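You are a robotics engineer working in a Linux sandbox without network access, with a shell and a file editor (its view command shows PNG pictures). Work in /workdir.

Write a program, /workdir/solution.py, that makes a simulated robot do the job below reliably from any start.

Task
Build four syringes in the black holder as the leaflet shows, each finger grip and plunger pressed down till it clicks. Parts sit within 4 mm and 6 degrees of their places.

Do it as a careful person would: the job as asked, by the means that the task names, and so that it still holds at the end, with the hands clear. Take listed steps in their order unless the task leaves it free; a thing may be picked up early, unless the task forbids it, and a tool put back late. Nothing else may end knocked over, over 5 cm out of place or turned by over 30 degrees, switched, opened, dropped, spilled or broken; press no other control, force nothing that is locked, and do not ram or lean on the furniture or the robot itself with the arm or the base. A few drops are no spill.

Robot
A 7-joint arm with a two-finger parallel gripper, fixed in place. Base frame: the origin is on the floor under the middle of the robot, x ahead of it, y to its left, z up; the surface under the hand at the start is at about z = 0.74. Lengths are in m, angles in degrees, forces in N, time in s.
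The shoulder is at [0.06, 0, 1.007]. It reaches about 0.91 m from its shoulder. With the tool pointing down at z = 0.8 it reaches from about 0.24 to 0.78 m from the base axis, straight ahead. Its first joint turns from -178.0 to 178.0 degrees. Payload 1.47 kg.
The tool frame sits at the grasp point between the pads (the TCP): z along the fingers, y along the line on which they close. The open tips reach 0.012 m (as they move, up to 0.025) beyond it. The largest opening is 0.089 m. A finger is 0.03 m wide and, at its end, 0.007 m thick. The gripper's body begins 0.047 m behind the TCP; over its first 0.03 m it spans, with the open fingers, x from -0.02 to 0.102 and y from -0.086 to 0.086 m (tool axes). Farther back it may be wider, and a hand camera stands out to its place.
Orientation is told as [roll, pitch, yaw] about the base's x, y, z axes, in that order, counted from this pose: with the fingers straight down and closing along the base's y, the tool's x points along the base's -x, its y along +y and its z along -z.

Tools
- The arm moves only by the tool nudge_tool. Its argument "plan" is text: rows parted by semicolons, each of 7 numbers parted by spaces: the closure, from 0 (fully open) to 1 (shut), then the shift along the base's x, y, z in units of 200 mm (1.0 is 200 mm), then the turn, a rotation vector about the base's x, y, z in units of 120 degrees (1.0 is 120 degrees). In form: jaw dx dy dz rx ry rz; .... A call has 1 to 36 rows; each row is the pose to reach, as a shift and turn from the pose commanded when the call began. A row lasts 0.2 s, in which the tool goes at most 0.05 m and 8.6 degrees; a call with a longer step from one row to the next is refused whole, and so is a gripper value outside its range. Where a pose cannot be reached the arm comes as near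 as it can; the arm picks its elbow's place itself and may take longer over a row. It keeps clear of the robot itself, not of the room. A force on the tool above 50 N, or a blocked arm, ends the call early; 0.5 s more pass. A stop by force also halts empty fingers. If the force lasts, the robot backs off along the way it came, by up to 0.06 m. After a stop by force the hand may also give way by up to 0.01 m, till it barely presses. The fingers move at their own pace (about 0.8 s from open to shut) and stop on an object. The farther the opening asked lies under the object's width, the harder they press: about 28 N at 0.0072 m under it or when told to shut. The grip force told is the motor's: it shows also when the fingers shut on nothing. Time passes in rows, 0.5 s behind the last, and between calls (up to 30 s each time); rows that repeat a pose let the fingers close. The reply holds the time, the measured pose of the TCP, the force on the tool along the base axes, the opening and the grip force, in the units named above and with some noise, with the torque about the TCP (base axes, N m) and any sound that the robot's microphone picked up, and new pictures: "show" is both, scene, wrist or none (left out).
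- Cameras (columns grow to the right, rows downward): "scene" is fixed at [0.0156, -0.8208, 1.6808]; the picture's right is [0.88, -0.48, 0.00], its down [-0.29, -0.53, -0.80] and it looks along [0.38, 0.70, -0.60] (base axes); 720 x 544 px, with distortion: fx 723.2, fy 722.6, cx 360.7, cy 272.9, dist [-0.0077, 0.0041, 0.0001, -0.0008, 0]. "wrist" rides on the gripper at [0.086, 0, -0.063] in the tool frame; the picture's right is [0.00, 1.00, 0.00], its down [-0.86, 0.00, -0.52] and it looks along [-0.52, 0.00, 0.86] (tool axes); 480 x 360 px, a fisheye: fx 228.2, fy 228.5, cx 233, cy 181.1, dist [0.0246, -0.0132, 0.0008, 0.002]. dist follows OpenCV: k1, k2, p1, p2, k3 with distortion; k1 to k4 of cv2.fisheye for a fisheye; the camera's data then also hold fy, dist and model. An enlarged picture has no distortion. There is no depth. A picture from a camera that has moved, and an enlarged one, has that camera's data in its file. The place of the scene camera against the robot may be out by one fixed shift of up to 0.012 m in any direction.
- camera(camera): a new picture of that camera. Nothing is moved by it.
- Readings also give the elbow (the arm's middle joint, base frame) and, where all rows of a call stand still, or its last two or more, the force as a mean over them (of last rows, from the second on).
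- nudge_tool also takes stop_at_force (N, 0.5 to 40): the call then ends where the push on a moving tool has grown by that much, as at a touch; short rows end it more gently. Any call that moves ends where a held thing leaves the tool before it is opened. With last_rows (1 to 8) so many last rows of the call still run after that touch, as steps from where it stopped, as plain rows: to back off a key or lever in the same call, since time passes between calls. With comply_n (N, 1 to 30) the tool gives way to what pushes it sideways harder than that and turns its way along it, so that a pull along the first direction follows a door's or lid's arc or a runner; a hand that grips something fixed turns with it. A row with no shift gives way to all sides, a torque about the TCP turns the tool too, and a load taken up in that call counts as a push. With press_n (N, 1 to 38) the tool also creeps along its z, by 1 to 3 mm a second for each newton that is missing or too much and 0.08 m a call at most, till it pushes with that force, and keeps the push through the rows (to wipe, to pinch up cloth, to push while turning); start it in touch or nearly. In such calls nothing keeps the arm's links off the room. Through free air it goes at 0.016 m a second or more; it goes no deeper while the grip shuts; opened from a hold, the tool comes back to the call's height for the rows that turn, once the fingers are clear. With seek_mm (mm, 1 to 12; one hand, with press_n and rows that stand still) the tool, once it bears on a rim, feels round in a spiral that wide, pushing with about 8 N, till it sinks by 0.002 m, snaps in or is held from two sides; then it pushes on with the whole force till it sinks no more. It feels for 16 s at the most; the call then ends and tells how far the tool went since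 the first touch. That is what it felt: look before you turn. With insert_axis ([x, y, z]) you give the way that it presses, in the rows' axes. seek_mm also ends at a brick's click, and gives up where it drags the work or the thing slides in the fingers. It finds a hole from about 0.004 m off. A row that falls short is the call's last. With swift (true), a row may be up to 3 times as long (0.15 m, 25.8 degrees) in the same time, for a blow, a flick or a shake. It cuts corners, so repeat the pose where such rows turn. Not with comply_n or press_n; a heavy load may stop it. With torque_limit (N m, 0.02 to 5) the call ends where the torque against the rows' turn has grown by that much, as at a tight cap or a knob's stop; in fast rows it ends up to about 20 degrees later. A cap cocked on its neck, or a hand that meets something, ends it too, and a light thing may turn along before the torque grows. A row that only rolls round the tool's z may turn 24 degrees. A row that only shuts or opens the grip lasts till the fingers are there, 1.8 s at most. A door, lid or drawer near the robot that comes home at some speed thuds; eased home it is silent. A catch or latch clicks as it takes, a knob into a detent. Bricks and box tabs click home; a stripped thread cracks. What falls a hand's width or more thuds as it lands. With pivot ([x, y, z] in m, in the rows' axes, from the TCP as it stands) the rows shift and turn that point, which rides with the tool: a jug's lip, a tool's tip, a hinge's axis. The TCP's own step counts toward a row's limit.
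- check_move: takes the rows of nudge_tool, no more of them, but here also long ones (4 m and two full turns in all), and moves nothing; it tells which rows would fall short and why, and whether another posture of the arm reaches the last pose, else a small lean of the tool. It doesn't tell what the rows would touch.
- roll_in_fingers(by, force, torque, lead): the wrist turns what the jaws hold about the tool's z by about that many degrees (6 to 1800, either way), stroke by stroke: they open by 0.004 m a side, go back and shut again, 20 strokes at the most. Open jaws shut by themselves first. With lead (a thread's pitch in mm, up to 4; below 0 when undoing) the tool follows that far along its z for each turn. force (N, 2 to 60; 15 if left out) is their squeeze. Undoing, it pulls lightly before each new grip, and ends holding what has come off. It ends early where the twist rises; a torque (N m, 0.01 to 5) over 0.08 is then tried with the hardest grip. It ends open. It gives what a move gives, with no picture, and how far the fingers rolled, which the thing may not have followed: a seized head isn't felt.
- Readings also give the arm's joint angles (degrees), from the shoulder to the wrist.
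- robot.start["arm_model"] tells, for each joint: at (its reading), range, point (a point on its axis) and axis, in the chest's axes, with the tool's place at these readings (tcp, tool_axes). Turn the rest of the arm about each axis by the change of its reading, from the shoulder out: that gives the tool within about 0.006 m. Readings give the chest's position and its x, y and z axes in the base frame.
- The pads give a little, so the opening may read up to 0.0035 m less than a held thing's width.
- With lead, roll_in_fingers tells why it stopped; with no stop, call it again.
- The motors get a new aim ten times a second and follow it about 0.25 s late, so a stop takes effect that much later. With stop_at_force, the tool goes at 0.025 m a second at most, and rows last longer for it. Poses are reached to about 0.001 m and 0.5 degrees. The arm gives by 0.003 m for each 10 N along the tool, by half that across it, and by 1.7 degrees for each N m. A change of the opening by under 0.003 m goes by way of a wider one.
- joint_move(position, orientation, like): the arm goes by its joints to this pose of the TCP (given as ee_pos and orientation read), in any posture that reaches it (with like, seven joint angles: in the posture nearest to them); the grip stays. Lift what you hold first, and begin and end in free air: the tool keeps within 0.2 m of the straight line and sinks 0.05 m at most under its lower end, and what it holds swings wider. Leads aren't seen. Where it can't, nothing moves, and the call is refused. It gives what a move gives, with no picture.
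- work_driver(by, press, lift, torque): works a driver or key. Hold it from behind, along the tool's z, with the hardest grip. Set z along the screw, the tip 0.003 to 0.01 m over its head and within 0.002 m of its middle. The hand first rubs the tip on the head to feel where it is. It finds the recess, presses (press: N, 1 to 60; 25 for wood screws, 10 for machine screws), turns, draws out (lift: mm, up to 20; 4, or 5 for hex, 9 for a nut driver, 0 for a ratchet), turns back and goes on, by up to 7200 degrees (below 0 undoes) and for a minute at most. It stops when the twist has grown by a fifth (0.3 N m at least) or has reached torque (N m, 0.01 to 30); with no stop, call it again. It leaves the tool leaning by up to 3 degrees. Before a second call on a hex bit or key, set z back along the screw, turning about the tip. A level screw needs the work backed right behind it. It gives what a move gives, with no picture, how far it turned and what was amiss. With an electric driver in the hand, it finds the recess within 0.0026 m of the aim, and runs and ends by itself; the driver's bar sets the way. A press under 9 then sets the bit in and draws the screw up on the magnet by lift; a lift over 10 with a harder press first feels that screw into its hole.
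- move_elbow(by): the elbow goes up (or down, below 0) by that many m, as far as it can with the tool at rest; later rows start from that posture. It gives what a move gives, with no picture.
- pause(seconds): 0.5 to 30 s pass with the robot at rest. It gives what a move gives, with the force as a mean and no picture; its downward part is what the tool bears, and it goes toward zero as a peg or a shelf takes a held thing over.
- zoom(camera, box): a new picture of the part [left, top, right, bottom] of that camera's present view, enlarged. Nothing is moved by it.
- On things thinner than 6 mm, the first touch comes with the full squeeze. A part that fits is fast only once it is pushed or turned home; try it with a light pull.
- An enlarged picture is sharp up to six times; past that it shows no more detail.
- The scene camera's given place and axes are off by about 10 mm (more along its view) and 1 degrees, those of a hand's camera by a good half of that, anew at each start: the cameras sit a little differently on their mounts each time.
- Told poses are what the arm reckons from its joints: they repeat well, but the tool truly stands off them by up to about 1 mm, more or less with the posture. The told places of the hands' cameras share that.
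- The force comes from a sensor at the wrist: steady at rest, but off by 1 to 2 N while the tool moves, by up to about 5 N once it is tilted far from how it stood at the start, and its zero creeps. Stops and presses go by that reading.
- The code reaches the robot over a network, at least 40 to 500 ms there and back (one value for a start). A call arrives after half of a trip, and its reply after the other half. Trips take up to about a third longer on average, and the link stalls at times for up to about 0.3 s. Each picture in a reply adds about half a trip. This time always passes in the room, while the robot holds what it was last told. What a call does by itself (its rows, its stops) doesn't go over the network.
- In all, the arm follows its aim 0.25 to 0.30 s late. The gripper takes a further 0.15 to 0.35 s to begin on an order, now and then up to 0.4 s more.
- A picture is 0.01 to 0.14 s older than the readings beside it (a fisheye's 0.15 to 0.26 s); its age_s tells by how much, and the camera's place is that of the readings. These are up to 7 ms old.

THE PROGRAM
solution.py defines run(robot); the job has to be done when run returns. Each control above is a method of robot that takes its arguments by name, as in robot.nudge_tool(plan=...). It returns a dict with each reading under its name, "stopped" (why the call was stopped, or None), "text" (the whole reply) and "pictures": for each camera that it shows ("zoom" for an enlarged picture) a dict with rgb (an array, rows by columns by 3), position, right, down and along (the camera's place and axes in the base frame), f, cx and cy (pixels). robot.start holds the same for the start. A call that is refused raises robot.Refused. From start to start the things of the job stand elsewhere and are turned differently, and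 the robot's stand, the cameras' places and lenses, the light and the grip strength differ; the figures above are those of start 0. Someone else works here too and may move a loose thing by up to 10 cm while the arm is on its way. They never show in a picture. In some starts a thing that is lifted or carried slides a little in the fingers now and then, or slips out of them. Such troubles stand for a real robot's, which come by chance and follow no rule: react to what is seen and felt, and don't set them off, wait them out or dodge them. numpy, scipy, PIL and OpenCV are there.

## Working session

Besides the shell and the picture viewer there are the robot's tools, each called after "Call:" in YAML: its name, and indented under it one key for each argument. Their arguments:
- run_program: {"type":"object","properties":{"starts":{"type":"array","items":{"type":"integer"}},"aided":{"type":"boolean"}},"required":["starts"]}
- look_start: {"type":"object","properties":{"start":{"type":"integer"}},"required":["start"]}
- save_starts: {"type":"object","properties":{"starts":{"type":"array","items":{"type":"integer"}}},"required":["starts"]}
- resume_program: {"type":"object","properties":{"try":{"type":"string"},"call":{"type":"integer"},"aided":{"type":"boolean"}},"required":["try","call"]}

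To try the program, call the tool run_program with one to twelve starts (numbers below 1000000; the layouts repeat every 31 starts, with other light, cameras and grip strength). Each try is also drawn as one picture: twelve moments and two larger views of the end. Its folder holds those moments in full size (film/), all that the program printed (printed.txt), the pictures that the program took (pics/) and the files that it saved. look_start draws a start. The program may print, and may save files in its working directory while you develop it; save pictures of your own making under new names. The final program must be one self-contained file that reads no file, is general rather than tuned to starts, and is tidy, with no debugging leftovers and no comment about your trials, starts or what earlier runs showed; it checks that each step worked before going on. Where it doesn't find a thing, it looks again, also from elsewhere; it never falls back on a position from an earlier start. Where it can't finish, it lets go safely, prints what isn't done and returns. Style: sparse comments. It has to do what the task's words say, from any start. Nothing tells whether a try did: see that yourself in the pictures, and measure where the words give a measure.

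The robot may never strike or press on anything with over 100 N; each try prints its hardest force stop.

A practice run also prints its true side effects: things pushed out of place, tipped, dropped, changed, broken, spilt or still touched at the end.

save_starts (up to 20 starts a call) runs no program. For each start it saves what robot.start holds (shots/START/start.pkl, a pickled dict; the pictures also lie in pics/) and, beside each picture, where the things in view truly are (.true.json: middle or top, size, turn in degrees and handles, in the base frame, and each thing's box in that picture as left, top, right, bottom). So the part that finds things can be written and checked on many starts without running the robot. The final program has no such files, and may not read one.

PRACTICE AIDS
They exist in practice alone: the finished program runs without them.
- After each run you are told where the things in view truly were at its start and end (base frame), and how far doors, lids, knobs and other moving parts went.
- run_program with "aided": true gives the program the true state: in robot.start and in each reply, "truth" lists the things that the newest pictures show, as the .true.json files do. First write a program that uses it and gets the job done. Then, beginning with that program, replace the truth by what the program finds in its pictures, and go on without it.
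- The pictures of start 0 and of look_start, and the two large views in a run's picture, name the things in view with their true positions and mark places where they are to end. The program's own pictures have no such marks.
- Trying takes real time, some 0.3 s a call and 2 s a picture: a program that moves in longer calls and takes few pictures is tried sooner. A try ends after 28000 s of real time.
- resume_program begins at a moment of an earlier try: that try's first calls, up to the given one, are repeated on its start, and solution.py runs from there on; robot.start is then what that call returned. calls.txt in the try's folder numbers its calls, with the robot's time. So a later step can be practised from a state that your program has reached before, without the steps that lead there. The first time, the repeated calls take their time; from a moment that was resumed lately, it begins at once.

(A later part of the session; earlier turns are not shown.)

View /workdir/runs/033_start28/film.png

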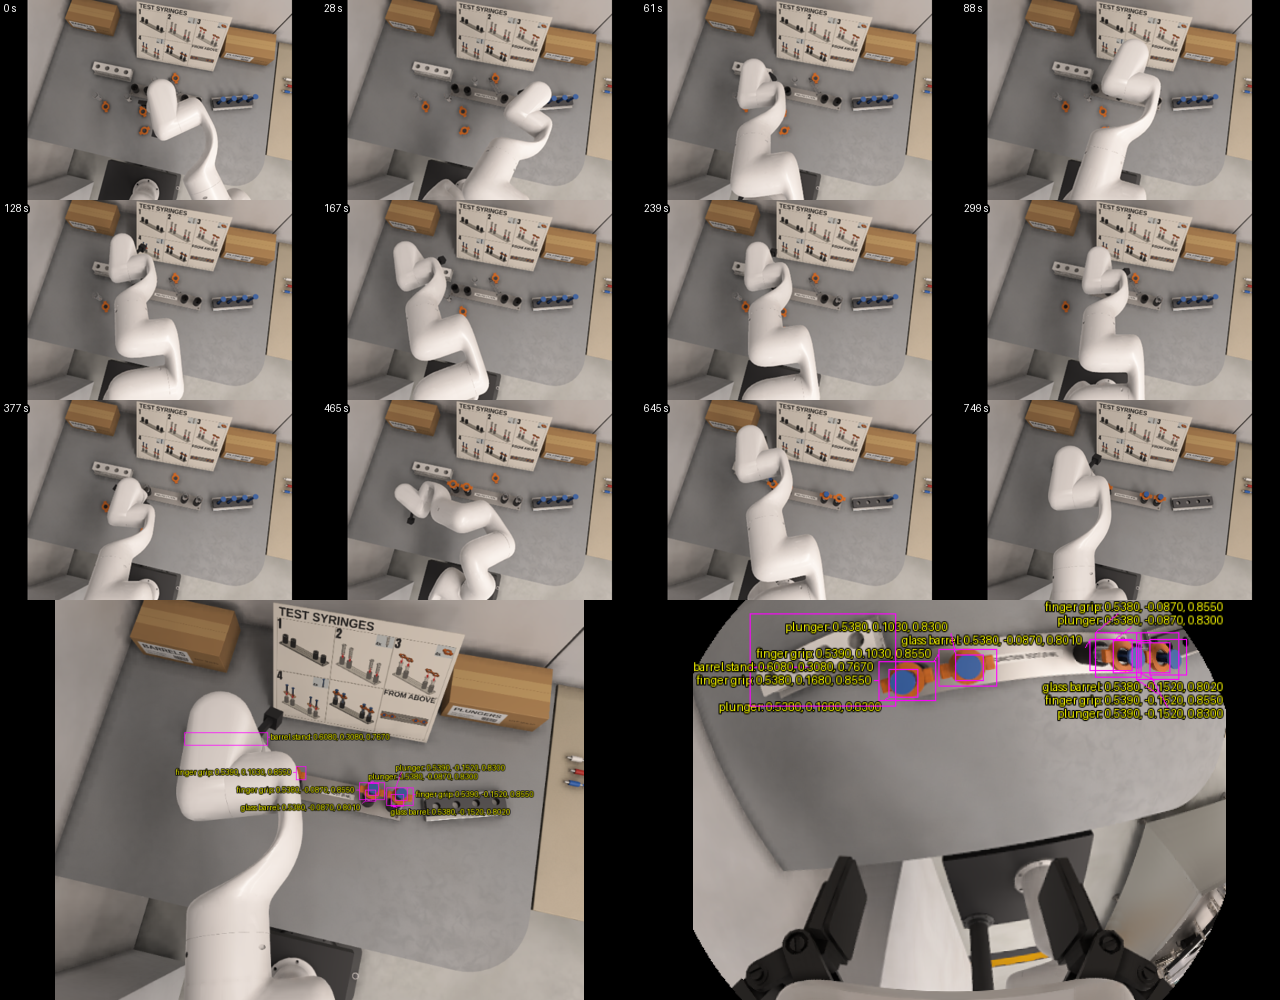

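View /workdir/runs/033_start305/film.png

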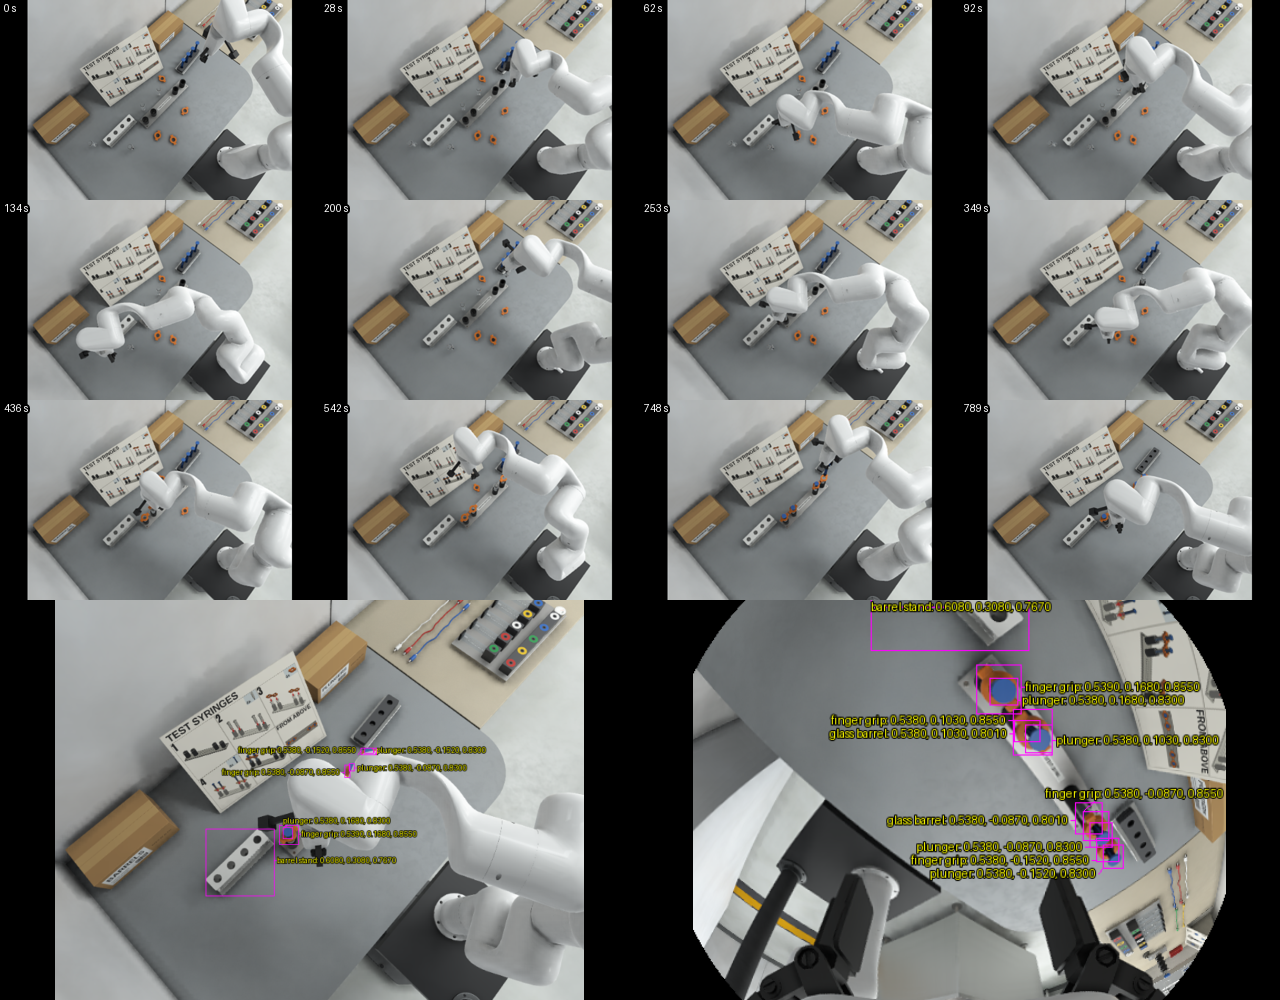

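```bash
cd /workdir; ls runs/033_start28; head -5 runs/033_start28/calls.txt | cut -c1-300; sed -n 800,1300p solution.py
```

```text
calls.txt
film
film.png
pics
printed.txt
solution.py
1 5.5 s nudge_tool
2 6.7 s pause
3 6.9 s camera
4 12.7 s nudge_tool
5 16.2 s nudge_tool
    def bearing(self, pose):
        return heading(pose[..., :3, 3] - self.shoulder)

    def roll(self, pose):
        """About what the last joint reads at this pose, up to whole turns."""
        return wrap(self.bearing(pose) - lean_and_yaw(pose[..., :3, :3])[1] - np.pi)

    def stretch(self, pose):
        """How far the arm is stretched at a pose; 1 is straight."""
        return np.linalg.norm(apply(pose, self.wrist - 0.097 * Z) - self.shoulder, axis=-1) / self.span

    def solve(self, pose):
        """Joint angles for a pose with the elbow up, or None."""
        if self.stretch(pose) > 0.995:
            return None
        joints = np.array([self.bearing(pose), 0.3, 0, 1.5, 0, 1.2, np.clip(self.roll(pose), -2.8, 2.8)])
        low, high = self.limits[:, 0] + 0.12, self.limits[:, 1] - 0.12
        low[3] = 0.45
        for _ in range(40):
            tool, points, axes = self.forward(joints)
            error = np.append(pose[:3, 3] - tool[:3, 3], 0.3 * turn_of(pose[:3, :3] @ tool[:3, :3].T))
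            if np.abs(error).max() < 5e-4:
                return joints
            slopes = np.vstack([np.cross(axes, tool[:3, 3] - points).T, 0.3 * axes.T])
            for _ in range(2):
                step = slopes.T @ np.linalg.solve(slopes @ slopes.T + 1e-4 * np.eye(6), error)
                slopes = slopes * ~(((joints <= low) & (step < 0)) | ((joints >= high) & (step > 0)))
            joints = np.clip(joints + step * min(1, 0.4 / np.abs(step).max(initial=1e-9)), low, high)
        return None

    def easy(self, pose):
        """Whether a pose is reached in the plain posture, with the wrist well off its limits."""
        joints = self.solve(pose)
        return joints is not None and abs(joints[2]) < 0.5 and joints[5] > 0 and abs(joints[6]) < 2.68


class Arm:
    def __init__(self, robot):
        self.robot, self.kinematics = robot, Kinematics(robot.start)
        self.reading, self.lens = robot.start, robot.start["pictures"]["wrist"]
        self.aim, self.opening = self.pose, min(robot.start["width"], MAX_OPEN)
        self.mount = np.zeros(7)
        self.lens_pose = np.linalg.inv(self.pose) @ frame(self.lens["position"], self.view(self.lens).told_axes)
        self.clicks = 0

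    @property
    def pose(self):
        turned = Rotation.from_euler("xyz", self.reading["orientation"], degrees=True).as_matrix()
        return frame(self.reading["ee_pos"], turned @ DOWN)

    @property
    def joints(self):
        return np.radians(self.reading["joint angles"])

    @property
    def width(self):
        return self.reading["width"]

    def note(self, reply):
        self.reading = reply
        self.clicks += "snap" in str(reply.get("heard"))

    def plan(self, poses):
        rows = np.column_stack([np.full(len(poses), np.clip(1 - self.opening / MAX_OPEN, 0, 1)),
                                (poses[:, :3, 3] - self.aim[:3, 3]) / 0.2,
                                np.degrees(turn_of(poses[:, :3, :3] @ self.aim[:3, :3].T)) / 120])
        return ";".join(" ".join(f"{value:.5f}" for value in row) for row in rows)

    def follow(self, corners, step=0.04, **options):
        """Moves through the poses; gives the reason if it was stopped on the way."""
        poses = between([self.aim, *corners, corners[-1]], step)[1:]
        while len(poses):
            swing = np.linalg.norm(turn_of(poses[:36, :3, :3] @ self.aim[:3, :3].T), axis=1)
            count = np.argmax(np.append(swing > 2.9, True))
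            rows, poses = poses[:count], poses[count:]
            self.note(self.robot.nudge_tool(plan=self.plan(rows), **options))
            off = np.linalg.norm(self.pose[:3, 3] - rows[-1, :3, 3])
            if self.reading["stopped"] or (off > 0.004 and np.linalg.norm(self.reading["wrist_force"]) < 3):
                self.aim = self.pose
                return self.reading["stopped"] or "fell short"
            self.aim = rows[-1]
        return None

    def go(self, corners, **options):
        stopped = self.follow(corners, **options)
        if stopped:
            raise Trouble(stopped)

    def seek(self):
        """Presses down lightly and feels round till what is held sinks in."""
        rows = self.plan(np.array([self.aim] * 3))
        self.note(self.robot.nudge_tool(plan=rows, press_n=8, seek_mm=3, insert_axis=[0, 0, -1]))
        self.aim = self.pose

    def set_opening(self, width):
        if abs(width - self.opening) > 1e-4:
            self.opening = width
            self.note(self.robot.nudge_tool(plan=self.plan(np.array([self.aim] * 3))))

    def rest(self):
        self.note(self.robot.pause(seconds=0.5))
        self.aim = twisted(self.aim, 0.4 * twist_between(self.aim, self.pose), 0 * Z)

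    def swing_to(self, pose, joints):
        angles = Rotation.from_matrix(pose[:3, :3] @ DOWN).as_euler("xyz", degrees=True)
        try:
            self.note(self.robot.joint_move(position=pose[:3, 3].tolist(), orientation=angles.tolist(),
                                            like=np.degrees(joints).tolist()))
        except self.robot.Refused:
            return False
        arrived = not self.reading["stopped"] and np.linalg.norm(self.pose[:3, 3] - pose[:3, 3]) < 0.004
        self.aim = pose if arrived else self.pose
        return arrived

    def view(self, picture):
        return View(picture, self.mount, self.pose, self.width)

    def picture(self):
        return self.view(self.robot.camera(camera="wrist")["pictures"]["wrist"])

    def blank(self):
        """The present view without taking a picture, to aim an enlarged one."""
        pose = self.pose @ self.lens_pose
        return self.view(dict(self.lens, position=pose[:3, 3], right=pose[:3, 0], down=pose[:3, 1], along=pose[:3, 2]))

    def enlarge(self, middle, half):
        size = np.array(self.lens["rgb"].shape[1::-1])
        half = min(half, size[1] / 2)
        middle = np.clip(middle, half, size - half)
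        box = np.round([*(middle - half), *(middle + half)]).astype(int).tolist()
        return self.view(self.robot.zoom(camera="wrist", box=box)["pictures"]["zoom"])

    def close_up(self, points, border=0.008):
        view = self.blank()
        pixels = view.project(points)
        extra = border * view.focal[0] / np.linalg.norm(points.mean(0) - view.eye)
        return self.enlarge((pixels.min(0) + pixels.max(0)) / 2, max(40, np.ptp(pixels, axis=0).max() / 2 + extra))

    def panorama(self, points, tile=120):
        """The plain picture, and a sharp one of the part of it that holds the points."""
        whole = self.picture()
        pixels = whole.project(points)
        pixels = pixels[whole.sees(pixels)]
        if not len(pixels):
            return whole, whole
        low, span = pixels.min(0), np.ptp(pixels, axis=0) + 1
        counts = np.ceil(span / tile)
        low = low - (counts * tile - span) / 2
        cells, shares = np.unique((pixels - low) // tile, axis=0, return_counts=True)
        cells = cells[shares >= min(shares.max(), 0.02 * len(pixels))]
        return whole, stitched(whole, [self.enlarge(low + (cell + 0.5) * tile, tile / 2 + 1) for cell in cells], 4)


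# ---------------------------------------------------------------- getting about

def viewpoint(target, azimuth, slant, height, tilt=0.0):
    """The tool pose from which the camera sees a target `height` below it, `slant` off the vertical."""
    axes = upright(azimuth, tilt)
    eye = target + height * (Z - np.tan(slant) * turn(azimuth * Z) @ X)
    return frame(eye - axes @ LENS, axes)


def between(corners, spacing):
    """Poses along straight moves from corner to corner."""
    poses = [corners[0]]
    for start, goal in zip(corners, corners[1:]):
        twist = twist_between(start, goal)
        count = int(max(np.linalg.norm(twist[:3]) / spacing, np.linalg.norm(twist[3:]) / 0.14)) + 1
        poses += [twisted(start, twist * (i + 1) / count, 0 * Z) for i in range(count)]
    return np.array(poses)


class Mover(Arm):
    """Moves the hand up out of the parts, across above them and down again."""

    def __init__(self, robot):
        super().__init__(robot)
        self.table = TABLE
        self.solids = []
        self.load = np.zeros((0, 3))

    def body(self):
        return np.vstack([hand_points(self.width), self.load])

    def raised(self, pose, body, extra=0.0):
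        return shifted(pose, max(0, self.table + CEILING + extra - apply(pose, body)[:, 2].min()) * Z)

    def drawn_in(self, pose, pull):
        out = (pose[:3, 3] - self.kinematics.shoulder) * (1, 1, 0)
        return shifted(pose, -unit(out) * np.clip(np.linalg.norm(out) - 0.33, 0, pull))

    def space(self, poses, body):
        return room(self.solids, apply(poses, body)).min(-1)

    def possible(self, pose, body):
        return self.space(pose, body) > 0 and self.kinematics.solve(pose) is not None

    def options(self, tools, costs, body):
        """Indices of the tool poses that are free and within reach, the most comfortable first."""
        lean, roll = angle_between(tools[:, :3, 2], -Z), np.abs(self.kinematics.roll(tools))
        lowest, stretch = (tools[:, 2, :3] @ body.T).min(1) + tools[:, 2, 3], self.kinematics.stretch(tools)
        kept = np.flatnonzero((lean < MAX_LEAN) & (roll < 2.85) & (lowest > self.table + 0.0012) & (stretch < 0.995))
        if not len(kept):
            return
        space = np.concatenate([self.space(tools[some], body) for some in np.array_split(kept, len(kept) // 60 + 1)])
        costs = costs + lean ** 2 + 2 * np.maximum(roll - 2.3, 0) + 30 * np.maximum(stretch - 0.95, 0)
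        costs = costs[kept] + 1.5 * np.maximum(1 - space / 0.02, 0)
        for i in kept[space > 0][np.argsort(costs[space > 0])][:120]:
            if self.kinematics.solve(tools[i]) is not None:
                yield i

    def way_up(self, pose, body):
        """Corners that lead from a pose to above the parts, or None."""
        top, least = self.raised(pose, body), min(0.004, self.space(pose, body)) - 0.001
        for lift, pull in itertools.product((0.03, 0.005), (0, 0.02, 0.04, 0.07, 0.11)):
            corners = [pose, shifted(pose, min(lift, top[2, 3] - pose[2, 3]) * Z), self.drawn_in(top, pull)]
            if (self.kinematics.stretch(corners[-1]) < max(0.975, self.kinematics.stretch(pose) + 0.001)
                    and self.space(between(corners, 0.015), body).min() > least
                    and all(self.kinematics.solve(corner) is not None for corner in corners[1:])):
                return corners
        return None

    def draw_out(self):
        """Slides the load out sideways if it reaches in under something."""
        shifts = np.vstack([circle(length, 0, 12) for length in (0.015, 0.03, 0.045)])
        ways = shifted(self.aim, np.linspace(0, 1, 6)[:, None, None] * shifts)
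        load, hand = self.space(ways, self.load), self.space(ways, hand_points(self.width))
        free = (load.min(0) > load[0] - 0.001) & (load[-1] > 0.002) & (hand.min(0) > 0)
        if load[0, 0] < -0.002 and free.any():
            costs = 1.2 * np.linalg.norm(shifts, axis=1) - load[-1]
            self.go([ways[-1, free][costs[free].argmin()]], step=0.005, stop_at_force=8)

    def crossing(self, ends, rolls, body):
        """Poses between two ends that keep the last joint off its limit."""
        shoulder, states = self.kinematics.shoulder, []
        for pose, near in zip(ends, rolls):
            states.append([np.linalg.norm((pose[:3, 3] - shoulder)[:2]), self.kinematics.bearing(pose), pose[2, 3],
                           near + wrap(self.kinematics.roll(pose) - near), *lean_and_yaw(pose[:3, :3])[0]])
        change = np.abs(np.diff(states, axis=0)[0])
        count = int(max(np.linalg.norm(change[:3] * (1, 0.7, 1)) / 0.04, (change[1] + change[3:].sum()) / 0.13)) + 2
        return [self.raised(frame((shoulder[0] + r * np.cos(bearing), shoulder[1] + r * np.sin(bearing), z),
                                  turn(lean) @ upright(bearing - roll - np.pi)), body)
                for r, bearing, z, roll, *lean in np.linspace(*states, count)]

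    def cross(self, goal):
        """Rises and goes over to a pose above the parts; tells whether the arm got there."""
        body = self.body()
        up = self.way_up(self.aim, body) or [self.aim, self.raised(self.aim, body)]
        rolls = self.joints[6], self.kinematics.solve(goal)[6]
        for pull, extra in ((0, 0), (0.04, 0.02), (0.1, 0.04), (0.2, 0.08), (0.3, 0.14)):
            across = self.crossing([self.drawn_in(self.raised(end, body, extra), pull) for end in (up[-1], goal)],
                                   rolls, body)
            if all(self.possible(pose, body) for pose in across[1:-1:2]):
                break
        stopped = self.follow(up[1:] + across + [goal])
        if stopped and "short" not in stopped:
            raise Trouble(stopped)
        return not stopped

    def unwind(self):
        """Brings the arm to its plain posture, high above the table."""
        bearing = self.kinematics.bearing(self.pose)
        home = frame(self.kinematics.shoulder * (1, 1, 0) + 0.42 * turn(bearing * Z) @ X + (self.table + 0.33) * Z,
                     upright(bearing - np.clip(self.joints[6], -2.2, 2.2) - np.pi))
        self.cross(home)
        if self.pose[2, 3] > self.table + 0.28:
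            self.swing_to(home, self.kinematics.solve(home))

    def travel(self, goal):
        down = self.way_up(goal, self.body())
        if down is None:
            raise Trouble("there is no free way")
        if not self.cross(down[-1]) or np.abs(self.joints[[0, 2, 4]]).max() > 2.0:
            self.unwind()
            if not self.cross(down[-1]):
                raise Trouble("the arm fell short")
        if np.abs(down[-1] - goal).max() > 1e-4:
            self.go(down[-2::-1], step=0.02)
        self.rest()


# ---------------------------------------------------------------- the parts

Hold = collections.namedtuple("Hold", "pose width gape")


def pinches(width, levels, swings, pads, spins):
    """Poses of a part in the tool's frame, and their costs.

    The pads touch it at a level of its axis, which is swung about their line of closing;
    `pads` lists where on them they do so, as side, depth and cost.
    """
    poses, costs = [], []
    for level, swing, (side, depth, cost) in itertools.product(levels, np.radians(swings), pads):
        pinch = frame((side, 0, finger_reach(width) - depth), turn(swing * Y) @ DOWN) @ frame(-level * Z)
        poses.append(pinch @ frame(axes=turn(np.outer(spins, Z))))
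        costs.append(np.full(len(spins), cost + swing ** 2 + 20 * abs(level - levels[0])))
    return width, np.concatenate(poses), np.concatenate(costs)


class Part:
    """A part and where it was last seen.

    Each kind tells how it is found, measured and held, how high it sits in the holder (`seat`),
    how far above that it is just clear (`entry`), how far below that it is caught (`play`) and
    how far above that it is measured (`rise`). A fit under `faint` is none; over `plain` it is the best.
    Held within `swing` of the tool's axis it can be seated; else it is put down, `spot` from the shoulder
    and from at most `fall` above the table.
    """
    faint, plain = 0.6, 0.9

    def __init__(self, pose):
        self.pose, self.failed = pose, []
        self.sure = self.clicked = False
        self.corrections = 0

    @property
    def middle(self):
        return apply(self.pose, self.pivot)

    @property
    def points(self):
        return apply(self.pose, self.hull)

    def gap(self, other):
        return np.linalg.norm(self.middle - other.middle)

    def near(self, places):
        return np.linalg.norm((places - self.middle)[:, :2], axis=1) < 0.035

    def seatable(self, hold):
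        return angle_between(hold.pose[:3, 2], -Z) < self.swing

    def fit(self, views, table=None, guesses=()):
        """Measures the part anew, from other guesses too if need be; tells whether it is there."""
        finds = [self.refined(views, self.pose, table)]
        if finds[0][1] < self.plain:
            finds += [self.refined(views, pose, table) for pose in (*guesses, *self.nearby(views, table))]
        pose, quality = max(finds, key=lambda find: find[1])
        if quality > self.faint:
            self.move_to(pose)
        return quality > self.faint

    def orient(self, views):
        """Settles which side is up, where the outline leaves that open."""

    def fit_seated(self, view, table, seat):
        """Measures the part on its way into a seat or in it; tells whether it is there."""
        before = self.pose
        if self.fit([view], table, [shifted(seat, z * Z) for z in np.arange(0, self.entry, 0.012)]):
            off = self.middle - apply(seat, self.pivot)
            if np.linalg.norm(off[:2]) < 0.012 and -0.006 < off[2] < self.entry + 0.006:
                return True
        self.pose = before
        return False


class Rod(Part):
    """A long part; it is pinched by the rim of its head, or by its body to be laid elsewhere."""
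    pivot, spins = MIDDLE, np.radians(np.arange(0, 360, 15))
    swing, spot, fall = MAX_LEAN, 0.38, 0

    def solids(self):
        return [Solid(self.pose, self.length / 2 * Z, (self.radius, self.length / 2), 0.004),
                Solid(self.pose, (self.length - 0.002) * Z, (self.head, 0.002), 0.004)]

    def holds(self):
        spins = self.spins - heading(self.pose[2, :2])
        pads = [(0, 0.013, 0)] + [(side * x, depth, cost) for side in (-1, 1)
                                  for x, depth, cost in ((0.005, 0.009, 0.4), (0.009, 0.006, 0.9))]
        yield pinches(2 * self.head, [self.length - 0.0015], (-90, -15, 0, 15, 30, 45, 60, 90), pads, spins)
        corners = [(side * x, depth, cost) for side in (-1, 1)
                   for x, depth, cost in ((0.009, 0.004, 0), (0.011, 0.0025, 2))]
        for swings, pads in (((75, 90), [(0, 0.007, 0)]), (range(45, 136, 15), corners)):
            width, poses, costs = pinches(2 * self.radius, (0.06, 0.045, 0.075, 0.033, 0.085),
                                          np.outer((-1, 1), swings).ravel(), pads, spins)
            x, y, z = apply(poses, circle(self.head, self.length, 24)).T
            on_head = ((np.abs(x) < 0.016) & (np.abs(y) > width / 2) & (z < finger_reach(width) + 0.002)).any(0)
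            yield width, poses[~on_head], costs[~on_head]

    def ups(self, hold):
        """Its own directions that can point up when it is put down from a hold, and their costs."""
        towards = unit(-hold.pose[2, :3] * (1, 1, 0) + 1e-6 * X)
        return (Z, 0), (unit(towards + (self.head - self.radius) / 0.085 * Z), 0)

    def move_to(self, pose):
        """Takes a new pose, but not its spin, which means nothing."""
        axes = self.pose[:3, :3]
        self.pose = frame(pose[:3, 3], axes @ axes_along(axes.T @ pose[:3, 2]))


class Barrel(Rod):
    name, length, radius, head, looks = "barrel", BARREL_LEN, BARREL_R, FLANGE_R, 2
    seat, entry, play, rise = PLATE, SOCKET_TOP - PLATE, 0.01, 0.04
    hull, signal = revolved(BARREL_PROFILE), "lines"
    faint, plain = 0.42, 0.7

    @staticmethod
    def find(views, sharp, table, wanted):
        finds = [find for view in sharp for find in find_barrels([view], table, wanted)]
        return distinct(finds, MIDDLE, 0.018, 0.15)

    def nearby(self, views, table):
        return [] if table is None else [pose for pose, _ in find_barrels(views, table, self.near, 40000, 10)]

    @staticmethod
    def refined(views, pose, table):
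        return settle_barrel(views, pose, table, 4)

    def fit_seated(self, view, table, seat):
        pose, score = seated_barrel(view, seat)
        if score > 0.3:
            self.move_to(pose)
        return score > 0.3


class Plunger(Rod):
    name, length, radius, head, looks = "plunger", PLUNGER_LEN, 0.008, DISC_R, 1
    seat, entry, play, rise = PLATE + PLUNGER_SEAT, BARREL_LEN + GRIP_H - GRIP_SINK - PLUNGER_SEAT, 0.008, 0.04
    hull, signal = PLUNGER_HULL, "blue"

    @staticmethod
    def find(views, sharp, table, wanted):
        return find_plungers(views, table, wanted)

    def nearby(self, views, table):
        poses = [self.pose]
        if self.stands(table):
            poses = [frame((*self.pose[:2, 3], table + level)) for level in (RACK_FLOOR, 0)]
        return [climb(plunger_score(views), pose, self.freedom(table) * 0.7, MIDDLE, 6, 100)[0] for pose in poses]

    def stands(self, table):
        return table is not None and self.pose[2, 2] > 0.98

    def freedom(self, table):
        rise, lean = (0.002, 0.005) if self.stands(table) else (0.006, 0.12)
        return np.array((0.006, 0.006, rise, lean, lean, 0.5))

    def refined(self, views, pose, table):
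        shape = PLUNGER_HEAD if self.stands(table) else PLUNGER_SHAPE
        return max((fit_outline(views, shape, pose @ frame(axes=turn(spin * Z)), self.freedom(table))
                    for spin in (0, 0.5, 1)), key=lambda fit: fit[1])


class Grip(Part):
    """One that lies upside down is stood on its edge, taken from the other side and laid flat."""
    name, pivot, spins = "finger grip", GRIP_MIDDLE, np.radians((90, 270))
    seat, entry, play, rise = PLATE + BARREL_LEN - GRIP_SINK, GRIP_SINK, 0.0025, 0.07
    swing, spot, fall = 0.58, 0.48, 0.012
    hull, signal = GRIP_HULL, "orange"
    over = frame(GRIP_H * Z, turn(np.pi * X))

    @property
    def looks(self):
        return 1 if abs(self.pose[2, 2]) > 0.95 else 2

    def solids(self):
        return [Solid(self.pose, self.pivot, (GRIP_R, GRIP_H / 2), 0.003),
                Solid(self.pose, self.pivot, (WING, 0.008, GRIP_H / 2), 0.003)]

    def holds(self):
        pads = [(0, 0.0034, 0)] + [(side * 0.008, depth, cost) for side in (-1, 1)
                                   for depth, cost in ((0.0014, 0.5), (0, 0.9))]
        corner = [(0.011, 0.001, 0)]
        if self.pose[2, 2] > 0.7:
            grasps = [((-28, -14, 0, 14, 28), pads)]
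        elif self.pose[2, 2] > -0.7:
            grasps = [((-60,), [(-0.008, 0.004, 0)]), ((34,), corner), ((-90, 90), [(0, 0.007, 0)])]
        else:
            grasps = [((-146,), corner), ((180,), pads)]
        for swings, pads in grasps:
            for width, spins in ((2 * GRIP_R, (0, 16, 32, 148, 164)), (2 * WING, (90,))):
                _, poses, costs = pinches(width, [GRIP_H / 2], swings, pads, np.radians([*spins, *np.add(spins, 180)]))
                yield width, poses, costs + 10 * (self.pose[2, 2] < -0.7) * np.abs(poses[:, 1, 0] * poses[:, 1, 1])

    def ups(self, hold):
        return (Z, 0), (X, 4), (-X, 4), (Y, 6), (-Y, 6), (-Z, 12)

    def move_to(self, pose):
        """Takes a new pose, but not which side is which: the outline does not tell."""
        self.pose = pose if pose[:3, 2] @ self.pose[:3, 2] > 0 else pose @ self.over

    def orient(self, views):
        """The top is plain; the underside shows the edge of the recess for the flange."""
        view = max(views, key=lambda view: abs(unit(view.eye - self.middle) @ self.pose[:3, 2]))
        facing = unit(view.eye - self.middle) @ self.pose[:3, 2]
        if abs(facing) > 0.2:
            pose = self.pose if facing > 0 else self.pose @ self.over
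            face = np.array([apply(pose, circle(radius, GRIP_H)) for radius in np.linspace(0.0135, 0.018, 8)])
            recessed = np.median(np.ptp(view.read("pale", view.project(face)), axis=0)) > 0.2
            self.pose = pose @ self.over if recessed else pose

    @staticmethod
    def find(views, sharp, table, wanted):
        return find_grips(views, table, wanted)

    def nearby(self, views, table):
        finds = [climb(grip_score(views), self.pose, (0.004, 0.004, 0.002, 0.05, 0.05, 0.4), self.pivot, 8, 100)]
        return [pose for pose, _ in finds + ([] if table is None else find_grips(views, table, self.near, 5))]

    @staticmethod
```

```bash
cd /workdir
sed -n 1300,1640p solution.py
```

```text
    @staticmethod
    def refined(views, pose, table):
        pose, share = fit_outline(views, GRIP_SHAPE, pose, np.array((0.006,) * 3 + (0.1, 0.1, 0.2)))
        middle = apply(pose, GRIP_MIDDLE)
        if table is not None and abs(pose[2, 2]) > 0.996 and middle[2] < table + GRIP_H / 2 + 0.003:
            level = axes_along(pose[:3, 2] * np.sign(pose[2, 2])).T @ pose[:3, :3]
            pose = frame((*middle[:2], table + GRIP_H / 2), level) @ frame(-GRIP_MIDDLE)
        return pose, share


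KINDS = Barrel, Grip, Plunger


# ---------------------------------------------------------------- knowing the bench

# The last joint's angle, the pair of sockets, the slant, height and tilt of each look at the holder.
HOLDER_LOOKS = [(-135, 1, 35, 0.22, 0), (-90, 1, 45, 0.2, -20), (-45, 1, 10, 0.22, 15), (0, 1, 15, 0.22, 0),
                (45, -1, 25, 0.3, 0), (90, -1, 5, 0.24, 25), (135, -1, 35, 0.22, 0)]
# The camera's place and direction in the holder's frame, and whether a sharp picture is taken there.
STATIONS = [(-0.15, -0.02, -70, False), (-0.1, 0.42, -50, True), (-0.05, -0.1, 72, True),
            (-0.15, 0.16, 65, False), (-0.12, -0.36, 35, False)]


class Bench:
    """Finds the holder, the parts and what stands in the way."""

    def __init__(self, robot):
        self.arm = Mover(robot)
        self.holder = None
        self.fixtures = {}
        self.loose, self.lost = [], []
        self.sockets, self.built = list(SOCKETS), {y: [] for y in SOCKETS}
        self.surveys = 0

    def seat_of(self, kind, socket, spin=np.pi / 2):
        return self.holder @ frame((0, socket, kind.seat), turn(spin * Z))

    def mind(self, but=(), more=()):
        """Has the arm keep clear of everything but the given parts, and of some more solids."""
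        parts = self.loose + [part for stack in self.built.values() for part in stack]
        self.arm.solids = [solid for solids in (*self.fixtures.values(), more) for solid in solids]
        self.arm.solids += [solid for part in parts if part not in but for solid in part.solids()]

    def loose_of(self, kind):
        return [part for part in self.loose if isinstance(part, kind)]

    def missing(self, kind):
        return sum(len(self.built[y]) <= KINDS.index(kind) for y in self.sockets)

    def spot_holder(self):
        arm, views = self.arm, [self.arm.view(self.arm.lens)]
        for look in ((0.6, -1.0), (-0.5, 1.0), (-1.1, 0.4), (0, 1.3), (0, -1.3), (1.2, -0.3)):
            bearing, yaw = look + RNG.uniform(-0.15, 0.15, 2)
            arm.travel(frame(arm.kinematics.shoulder + turn(bearing * Z) @ (0.33, 0, 0.08), upright(yaw)))
            views.append(arm.picture())
            if len(views) > 2:
                holder, score = find_holder(views[-4:], arm.table)
                if score > 0.32 - 0.02 * len(views):
                    return holder
        raise Trouble("the holder is not in sight")

    def calibrate(self):
        """Measures the holder and, by it, how the camera sits on the hand."""
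        arm, holder, views = self.arm, self.spot_holder(), []
        walls = [Solid(holder, (0.57, 0, 0.5), (0.1, 1, 0.5), 0.01), Solid(holder, (0, 0.78, 0.5), (1, 0.1, 0.5), 0.01)]
        self.fixtures = dict(walls=walls, leaflet=[Solid(holder, (0.34, 0, 0.14), (0.17, 0.32, 0.14), 0)])
        self.mind()
        if abs(arm.joints[2]) > 0.4:
            arm.unwind()
        sign = 1 if arm.joints[6] < 0 else -1
        for roll, side, slant, height, tilt in HOLDER_LOOKS:
            pair = HOLDER_SHAPE[2:] if sign * side > 0 else HOLDER_SHAPE[:2]
            points = apply(holder, np.vstack([points for points, _ in pair]))
            azimuth = heading(points.mean(0) - arm.kinematics.shoulder) - sign * np.radians(roll) - np.pi
            pose = viewpoint(points.mean(0), azimuth, np.radians(slant), height, np.radians(tilt))
            pose = arm.raised(pose, arm.body())
            if arm.possible(pose, arm.body()):
                arm.travel(pose)
                views.append(arm.close_up(points, 0.02))
        if len(views) < 3:
            raise Trouble("the holder is out of reach")
        holder, share = fit_outline(views, HOLDER_SHAPE, holder, np.array([0.03, 0.03, 0.002, 0.002, 0.002, 0.1]),
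                                    (0.03, 0.012, 0.003, 0.003, 0.0015, 0.001, 0.001), [0.006] * 3 + [0.01] * 4)
        if share < 0.6:
            arm.mount[:] = 0
            raise Trouble("the holder does not look as it should")
        self.holder, arm.table = frame(holder[:3, 3], turn(heading(holder[:3, 0]) * Z)), holder[2, 3]
        self.fixtures["holder"] = [Solid(self.holder, PLATE / 2 * Z, (0.036, 0.187, PLATE / 2), 0.001)] + [
            Solid(self.holder, (0, y, SOCKET_TOP / 2), (SOCKET_R, SOCKET_TOP / 2), 0.002) for y in SOCKETS]

    def note_furniture(self, views):
        for pose, _ in find_leaflet(views, self.holder):
            board = pose @ frame(axes=axes_along(LEAFLET_LEAN))
            self.fixtures["leaflet"] = [Solid(board, (0.1, 0, 0.15), (0.1, 0.21, 0.15), 0.006)]
        for pose, _ in find_stand(views, self.holder):
            self.fixtures["stand"] = [Solid(pose, 0.004 * Z, (0.034, 0.106, 0.004), 0.003),
                                      Solid(pose, 0.0275 * Z, (0.022, 0.099, 0.0275), 0.003)]
        self.fixtures["cases"] = [Solid(pose, 0.043 * Z, (0.07, 0.125, 0.043), 0.015)
                                  for pose, _ in find_cases(views, self.holder)]

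    def note_parts(self, kind, views, sharp, wanted):
        """Adds what looks like parts of a kind; they are checked from close by before use."""
        self.loose = [part for part in self.loose if part.sure or not isinstance(part, kind)]
        for view, part in itertools.product(views + sharp, self.placed(kind)):
            view.erase(kind.signal, apply(part.pose, part.hull * (1.15, 1.15, 1)))
        finds = [kind(pose) for pose, _ in kind.find(views, sharp, self.arm.table, wanted)]
        self.loose += [part for part in finds if not self.known(part)][:self.missing(kind) + 4]
        if kind is Plunger and "rack" not in self.fixtures:
            feet = [(*part.middle[:2], self.arm.table) for part in self.loose_of(kind)[:4] if part.pose[2, 2] > 0.98]
            self.fixtures["rack"] = [Solid(frame(foot), 0.0155 * Z, (0.043, 0.0155), 0.002) for foot in feet]

    def placed(self, kind):
        """The parts of a kind whose places are settled."""
        built = [part for stack in self.built.values() for part in stack if isinstance(part, kind)]
        return built + [part for part in self.loose_of(kind) if part.sure]

    def known(self, part):
        return any(other is not part and part.gap(other) < 0.018 for other in self.placed(type(part)))

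    def on_table(self, places):
        x, y, _ = apply(np.linalg.inv(self.holder), places).T
        in_front = self.fixtures["leaflet"][0].room(places) > -0.03
        in_reach = np.linalg.norm((places - self.arm.kinematics.shoulder)[:, :2], axis=1) < 0.93
        return (x > -0.38) & (x < 0.42) & (y > -0.55) & (y < 0.66) & in_front & in_reach

    def look_from(self, pose):
        self.mind()
        self.arm.travel(pose)
        self.arm.set_opening(MAX_OPEN)

    def survey(self, kinds):
        """Looks over the whole table, from other places each time."""
        arm, body, views, sharp = self.arm, hand_points(self.arm.width, MAX_OPEN), [], []
        wide = min(self.surveys, 1)
        region = apply(self.holder, grid(np.arange(-0.2 - 0.15 * wide, 0.26 + 0.1 * wide, 0.03),
                                         np.arange(-0.2 - 0.3 * wide, 0.54 + 0.1 * wide, 0.03), (0, 0.1)))
        self.mind()
        for x, y, azimuth, enlarged in STATIONS[::1 if arm.joints[6] < 0 else -1]:
            x, y, azimuth = (x, y, azimuth) + wide * RNG.uniform(-1, 1, 3) * (0.08, 0.1, 25)
            pose = viewpoint(apply(self.holder, (x, y, 0)), heading(self.holder[:3, 0]) + np.radians(azimuth), 0, 0.38)
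            poses = [arm.drawn_in(pose, pull) for pull in np.arange(0, 0.21, 0.04)]
            pose = next((pose for pose in poses if arm.possible(pose, body)), None)
            if pose is None:
                continue
            self.look_from(pose)
            if Barrel in kinds and (enlarged or wide):
                whole, fine = arm.panorama(region)
                sharp.append(fine)
            else:
                whole = arm.picture()
            views.append(whole)
        if not views:
            raise Trouble("the table cannot be looked over")
        self.surveys += 1
        self.note_furniture(views)
        for kind in kinds:
            self.note_parts(kind, views, sharp, self.on_table)

    def go_and_see(self, part, before=(), height=0.2, ignore=()):
        """Takes the camera to where it has a free view of a part, unlike the views before."""
        arm, body, target = self.arm, hand_points(self.arm.width, MAX_OPEN), part.middle
        self.mind([part, *ignore])
        tools = np.array([arm.raised(viewpoint(target, azimuth, slant, height), body)
                          for azimuth in np.radians(np.arange(0, 360, 24) + RNG.uniform(0, 24))
                          for slant in np.radians((32, 42, 54))])
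        eyes, ends = apply(tools, LENS), part.points[::8, None]
        sights = ends + np.linspace(0.15, 0.7, 8)[:, None] * (eyes[:, None, None] - ends)
        costs = 3 * (room(arm.solids, sights).min(2) < -0.002).mean(1) + 3 * np.linalg.norm(eyes - target, axis=1)
        costs += 0.1 * np.abs(arm.kinematics.roll(tools) - arm.joints[6])
        if isinstance(part, Rod):
            costs += 10 * np.maximum(np.abs(unit(eyes - target) @ part.pose[:3, 2]) - 0.78, 0)
        for view in before:
            costs += 3 * np.maximum(0.8 - angle_between(eyes - target, view.eye - target), 0)
        best = next(arm.options(tools, costs, body), None)
        if best is None:
            raise Trouble(f"a {part.name} cannot be seen from close by")
        self.look_from(tools[best])

    def inspect(self, part):
        """Makes sure of a part, or forgets it."""
        views = []
        try:
            while len(views) <= part.looks:
                self.go_and_see(part, views)
                views.append(self.arm.close_up(part.points, 0.02))
                if len(views) >= part.looks and part.fit(views, self.arm.table):
                    part.orient(views)
                    part.sure = not self.known(part)
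                    break
        finally:
            if not part.sure:
                self.loose.remove(part)
                self.lost += [part] * bool(part.failed)

    def confirm(self, socket):
        """Looks from where the hand is whether a socket's topmost part is there; gives the picture."""
        stack = self.built[socket]
        seat = self.seat_of(type(stack[-1]), socket)
        top = apply(seat, stack[-1].hull)
        points = np.vstack([top, stack[-1].points, apply(self.seat_of(Grip, socket), Grip.hull)])
        view = self.arm.close_up(points[points[:, 2] > self.arm.table + 0.08], 0.012)
        stack[-1].sure = all(part.fit_seated(view, self.arm.table, self.seat_of(type(part), socket))
                             for part in stack[:0:-1] or stack)
        return view

    def check(self, socket):
        """Makes sure of a socket's topmost part, or counts it as lost."""
        stack, views = self.built[socket], []
        while not stack[-1].sure and len(views) < 3:
            self.go_and_see(Grip(self.seat_of(Grip, socket)), views, 0.17, stack)
            views.append(self.confirm(socket))
        if not stack[-1].sure:
            self.lost.append(stack.pop())
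            for part in stack:
                part.sure = False
            raise Trouble(f"a {self.lost[-1].name} is not in its place")

    def look_around(self, lost):
        """Searches near the place where a part was last."""
        def near(places):
            return self.on_table(places) & (np.linalg.norm((places - lost.middle)[:, :2], axis=1) < 0.2)
        spot = Grip(frame((*lost.middle[:2], self.arm.table)))
        region = spot.middle + grid(*[np.linspace(-0.13, 0.13, 9)] * 2, (0, 0.1))
        views, sharp = [], []
        while len(views) < 2:
            self.go_and_see(spot, views, 0.3)
            whole, fine = self.arm.panorama(region, 100)
            views.append(whole)
            sharp.append(fine)
        self.note_parts(type(lost), sharp, sharp, near)


# ---------------------------------------------------------------- choosing holds and places

class Planner(Bench):
    def open_sockets(self, kind):
        return [y for y, stack in self.built.items()
                if y in self.sockets and len(stack) == KINDS.index(kind) and (not stack or stack[-1].sure)]

    def can_leave(self, tool, hand, load):
        """Whether the empty hand can come and go along its axis, and the laden one rise."""
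        arm, hover = self.arm, backed(tool, HOVER)
        return (arm.space(between([hover, tool], 0.012), hand).min() > 0 and arm.possible(hover, hand)
                and arm.way_up(hover, hand) and arm.way_up(tool, np.vstack([hand, load])))

    @staticmethod
    def perch(part, hold, seat):
        """The tool pose over a seat, moved aside if the held part would hide the seat from the camera."""
        tool = shifted(seat, (part.entry + part.rise) * Z) @ np.linalg.inv(hold.pose)
        aside = (apply(tool, LENS) - seat[:3, 3]) * (1, 1, 0)
        return shifted(tool, -unit(aside) * np.clip(0.08 - np.linalg.norm(aside), 0, 0.045))

    def plan_seat(self, part, hold):
        """The best (socket, pose) for a part that is held so, or None."""
        arm, kind, hand = self.arm, type(part), hand_points(hold.width, hold.width + 0.01)
        laden = np.vstack([hand, apply(hold.pose, part.hull)])
        others = [other.middle[:2] for other in self.loose_of(kind) if other is not part]

        def crowding(socket):
            gaps = np.linalg.norm(np.reshape(others, (-1, 2)) - apply(self.holder, socket * Y)[:2], axis=1)
            return 12 * np.maximum(0.15 - gaps, 0).sum() + RNG.uniform(0, 0.1 + 0.5 * len(part.failed))

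        for socket in sorted(self.open_sockets(kind), key=crowding):
            seats = np.array([self.seat_of(kind, socket, spin) for spin in kind.spins])
            tools = seats @ np.linalg.inv(hold.pose)
            costs = RNG.uniform(0, 0.1 + 0.5 * len(part.failed), len(tools))
            costs += 0.1 * np.abs(arm.kinematics.roll(tools)) + 0.4 * (tools[:, :3, 0] @ self.holder[:3, 1]) ** 4
            self.mind([part, *self.built[socket][-1:]])
            for i in itertools.islice(arm.options(tools, costs, hand), 6):
                if arm.possible(backed(tools[i], HOVER), hand) and arm.way_up(self.perch(part, hold, seats[i]), laden):
                    return socket, seats[i]
        return None

    def picks(self, part, ignore=(), more=()):
        """The holds by which a part can be taken from where it is, best first."""
        for width, poses, costs in part.holds():
            hand, tools = hand_points(width, width + 0.01), part.pose @ np.linalg.inv(poses)
            for tool in part.failed:
                costs = costs + 3 * np.maximum(1 - np.linalg.norm(tools[:, :3, :3] - tool[:3, :3], axis=(1, 2)), 0)
            self.mind([part, *ignore], more)
            for i in itertools.islice(self.arm.options(tools, costs, hand), 40):
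                self.mind([part, *ignore], more)
                if self.can_leave(tools[i], hand, apply(poses[i], part.hull)):
                    spare = np.clip(self.arm.space(tools[i], hand) - 0.003, 0, 0.005)
                    yield Hold(poses[i], width, width + 0.01 + 2 * spare)

    def plan_pick(self, part):
        """The best hold by which a part can be both taken and seated, or None."""
        holds = (hold for hold in self.picks(part) if part.seatable(hold))
        return next((hold for hold in itertools.islice(holds, 12) if self.plan_seat(part, hold)), None)

    def handy(self, part):
        """Whether a part can be taken, to be seated or laid flat, with the wrist well off its limit."""
        hold = next((hold for hold in self.picks(part) if angle_between(hold.pose[:3, 2], -Z) < MAX_LEAN), None)
        if hold is not None and part.seatable(hold):
            hold = self.plan_pick(part)
        return hold is not None and abs(self.arm.kinematics.roll(part.pose @ np.linalg.inv(hold.pose))) < 2.2

    def any_pick(self, part, ignore=(), more=()):
        return next(self.picks(part, ignore, more), None)

    def cramped(self, part):
        """Whether barrels in all the sockets would leave too little room to take a part."""
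        barrels = [Solid(self.holder, (0, y, 0.06), (FLANGE_R, 0.06), 0.008) for y in SOCKETS]
        return self.any_pick(part, self.loose_of(Barrel), barrels) is None

    def blockers(self, part):
        """The loose parts round a part, nearest first, if it could be taken without them."""
        others = sorted((other for other in self.loose if 0 < part.gap(other) < 0.16), key=part.gap)
        return others if others and self.any_pick(part, others) else []

    def choose(self, parts):
        """One of the parts, or else one that is in their way, with a hold for it; or None."""
        blockers = (other for part in parts for other in self.blockers(part))
        for plan, group in ((self.plan_pick, parts), (self.any_pick, parts), (self.any_pick, blockers)):
            for part in group:
                hold = plan(part)
                if hold is not None:
                    return part, hold
        return None

    def free_places(self, part, hold):
        """Poses in which a held part can be let go on a clear stretch of the table, best first."""
        arm, hand = self.arm, hand_points(hold.width, hold.width + 0.01)
        self.mind()
        spots = apply(self.holder, grid(np.arange(-0.28, 0.13, 0.03), np.arange(-0.4, 0.5, 0.03), [0.01]))
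        reach = np.linalg.norm((spots - arm.kinematics.shoulder)[:, :2], axis=1)
        clear = room(arm.solids, spots[:, None] + circle(0.06, 0, 8)).min(1)
        costs = 30 * np.maximum(0.08 - clear, 0) + 8 * np.abs(reach - part.spot)
        costs += np.linalg.norm(spots - part.middle, axis=1)
        poses, prices = [], []
        for up, cost in part.ups(hold):
            level = -(part.hull @ up).min()
            level += np.clip(0.005 - level - (apply(np.linalg.inv(hold.pose), hand) @ up).min(), 0, part.fall)
            for i, yaw in itertools.product(np.argsort(costs)[:12], np.radians(np.arange(0, 360, 30))):
                axes = turn(yaw * Z) @ axes_along(up).T
                poses.append(frame((*(spots[i] - axes @ part.pivot)[:2], arm.table + level), axes))
                prices.append(costs[i] + cost + RNG.uniform())
        tools = np.array(poses) @ np.linalg.inv(hold.pose)
        for i in arm.options(shifted(tools, 0.002 * Z), np.array(prices), hand):
            self.mind()
```

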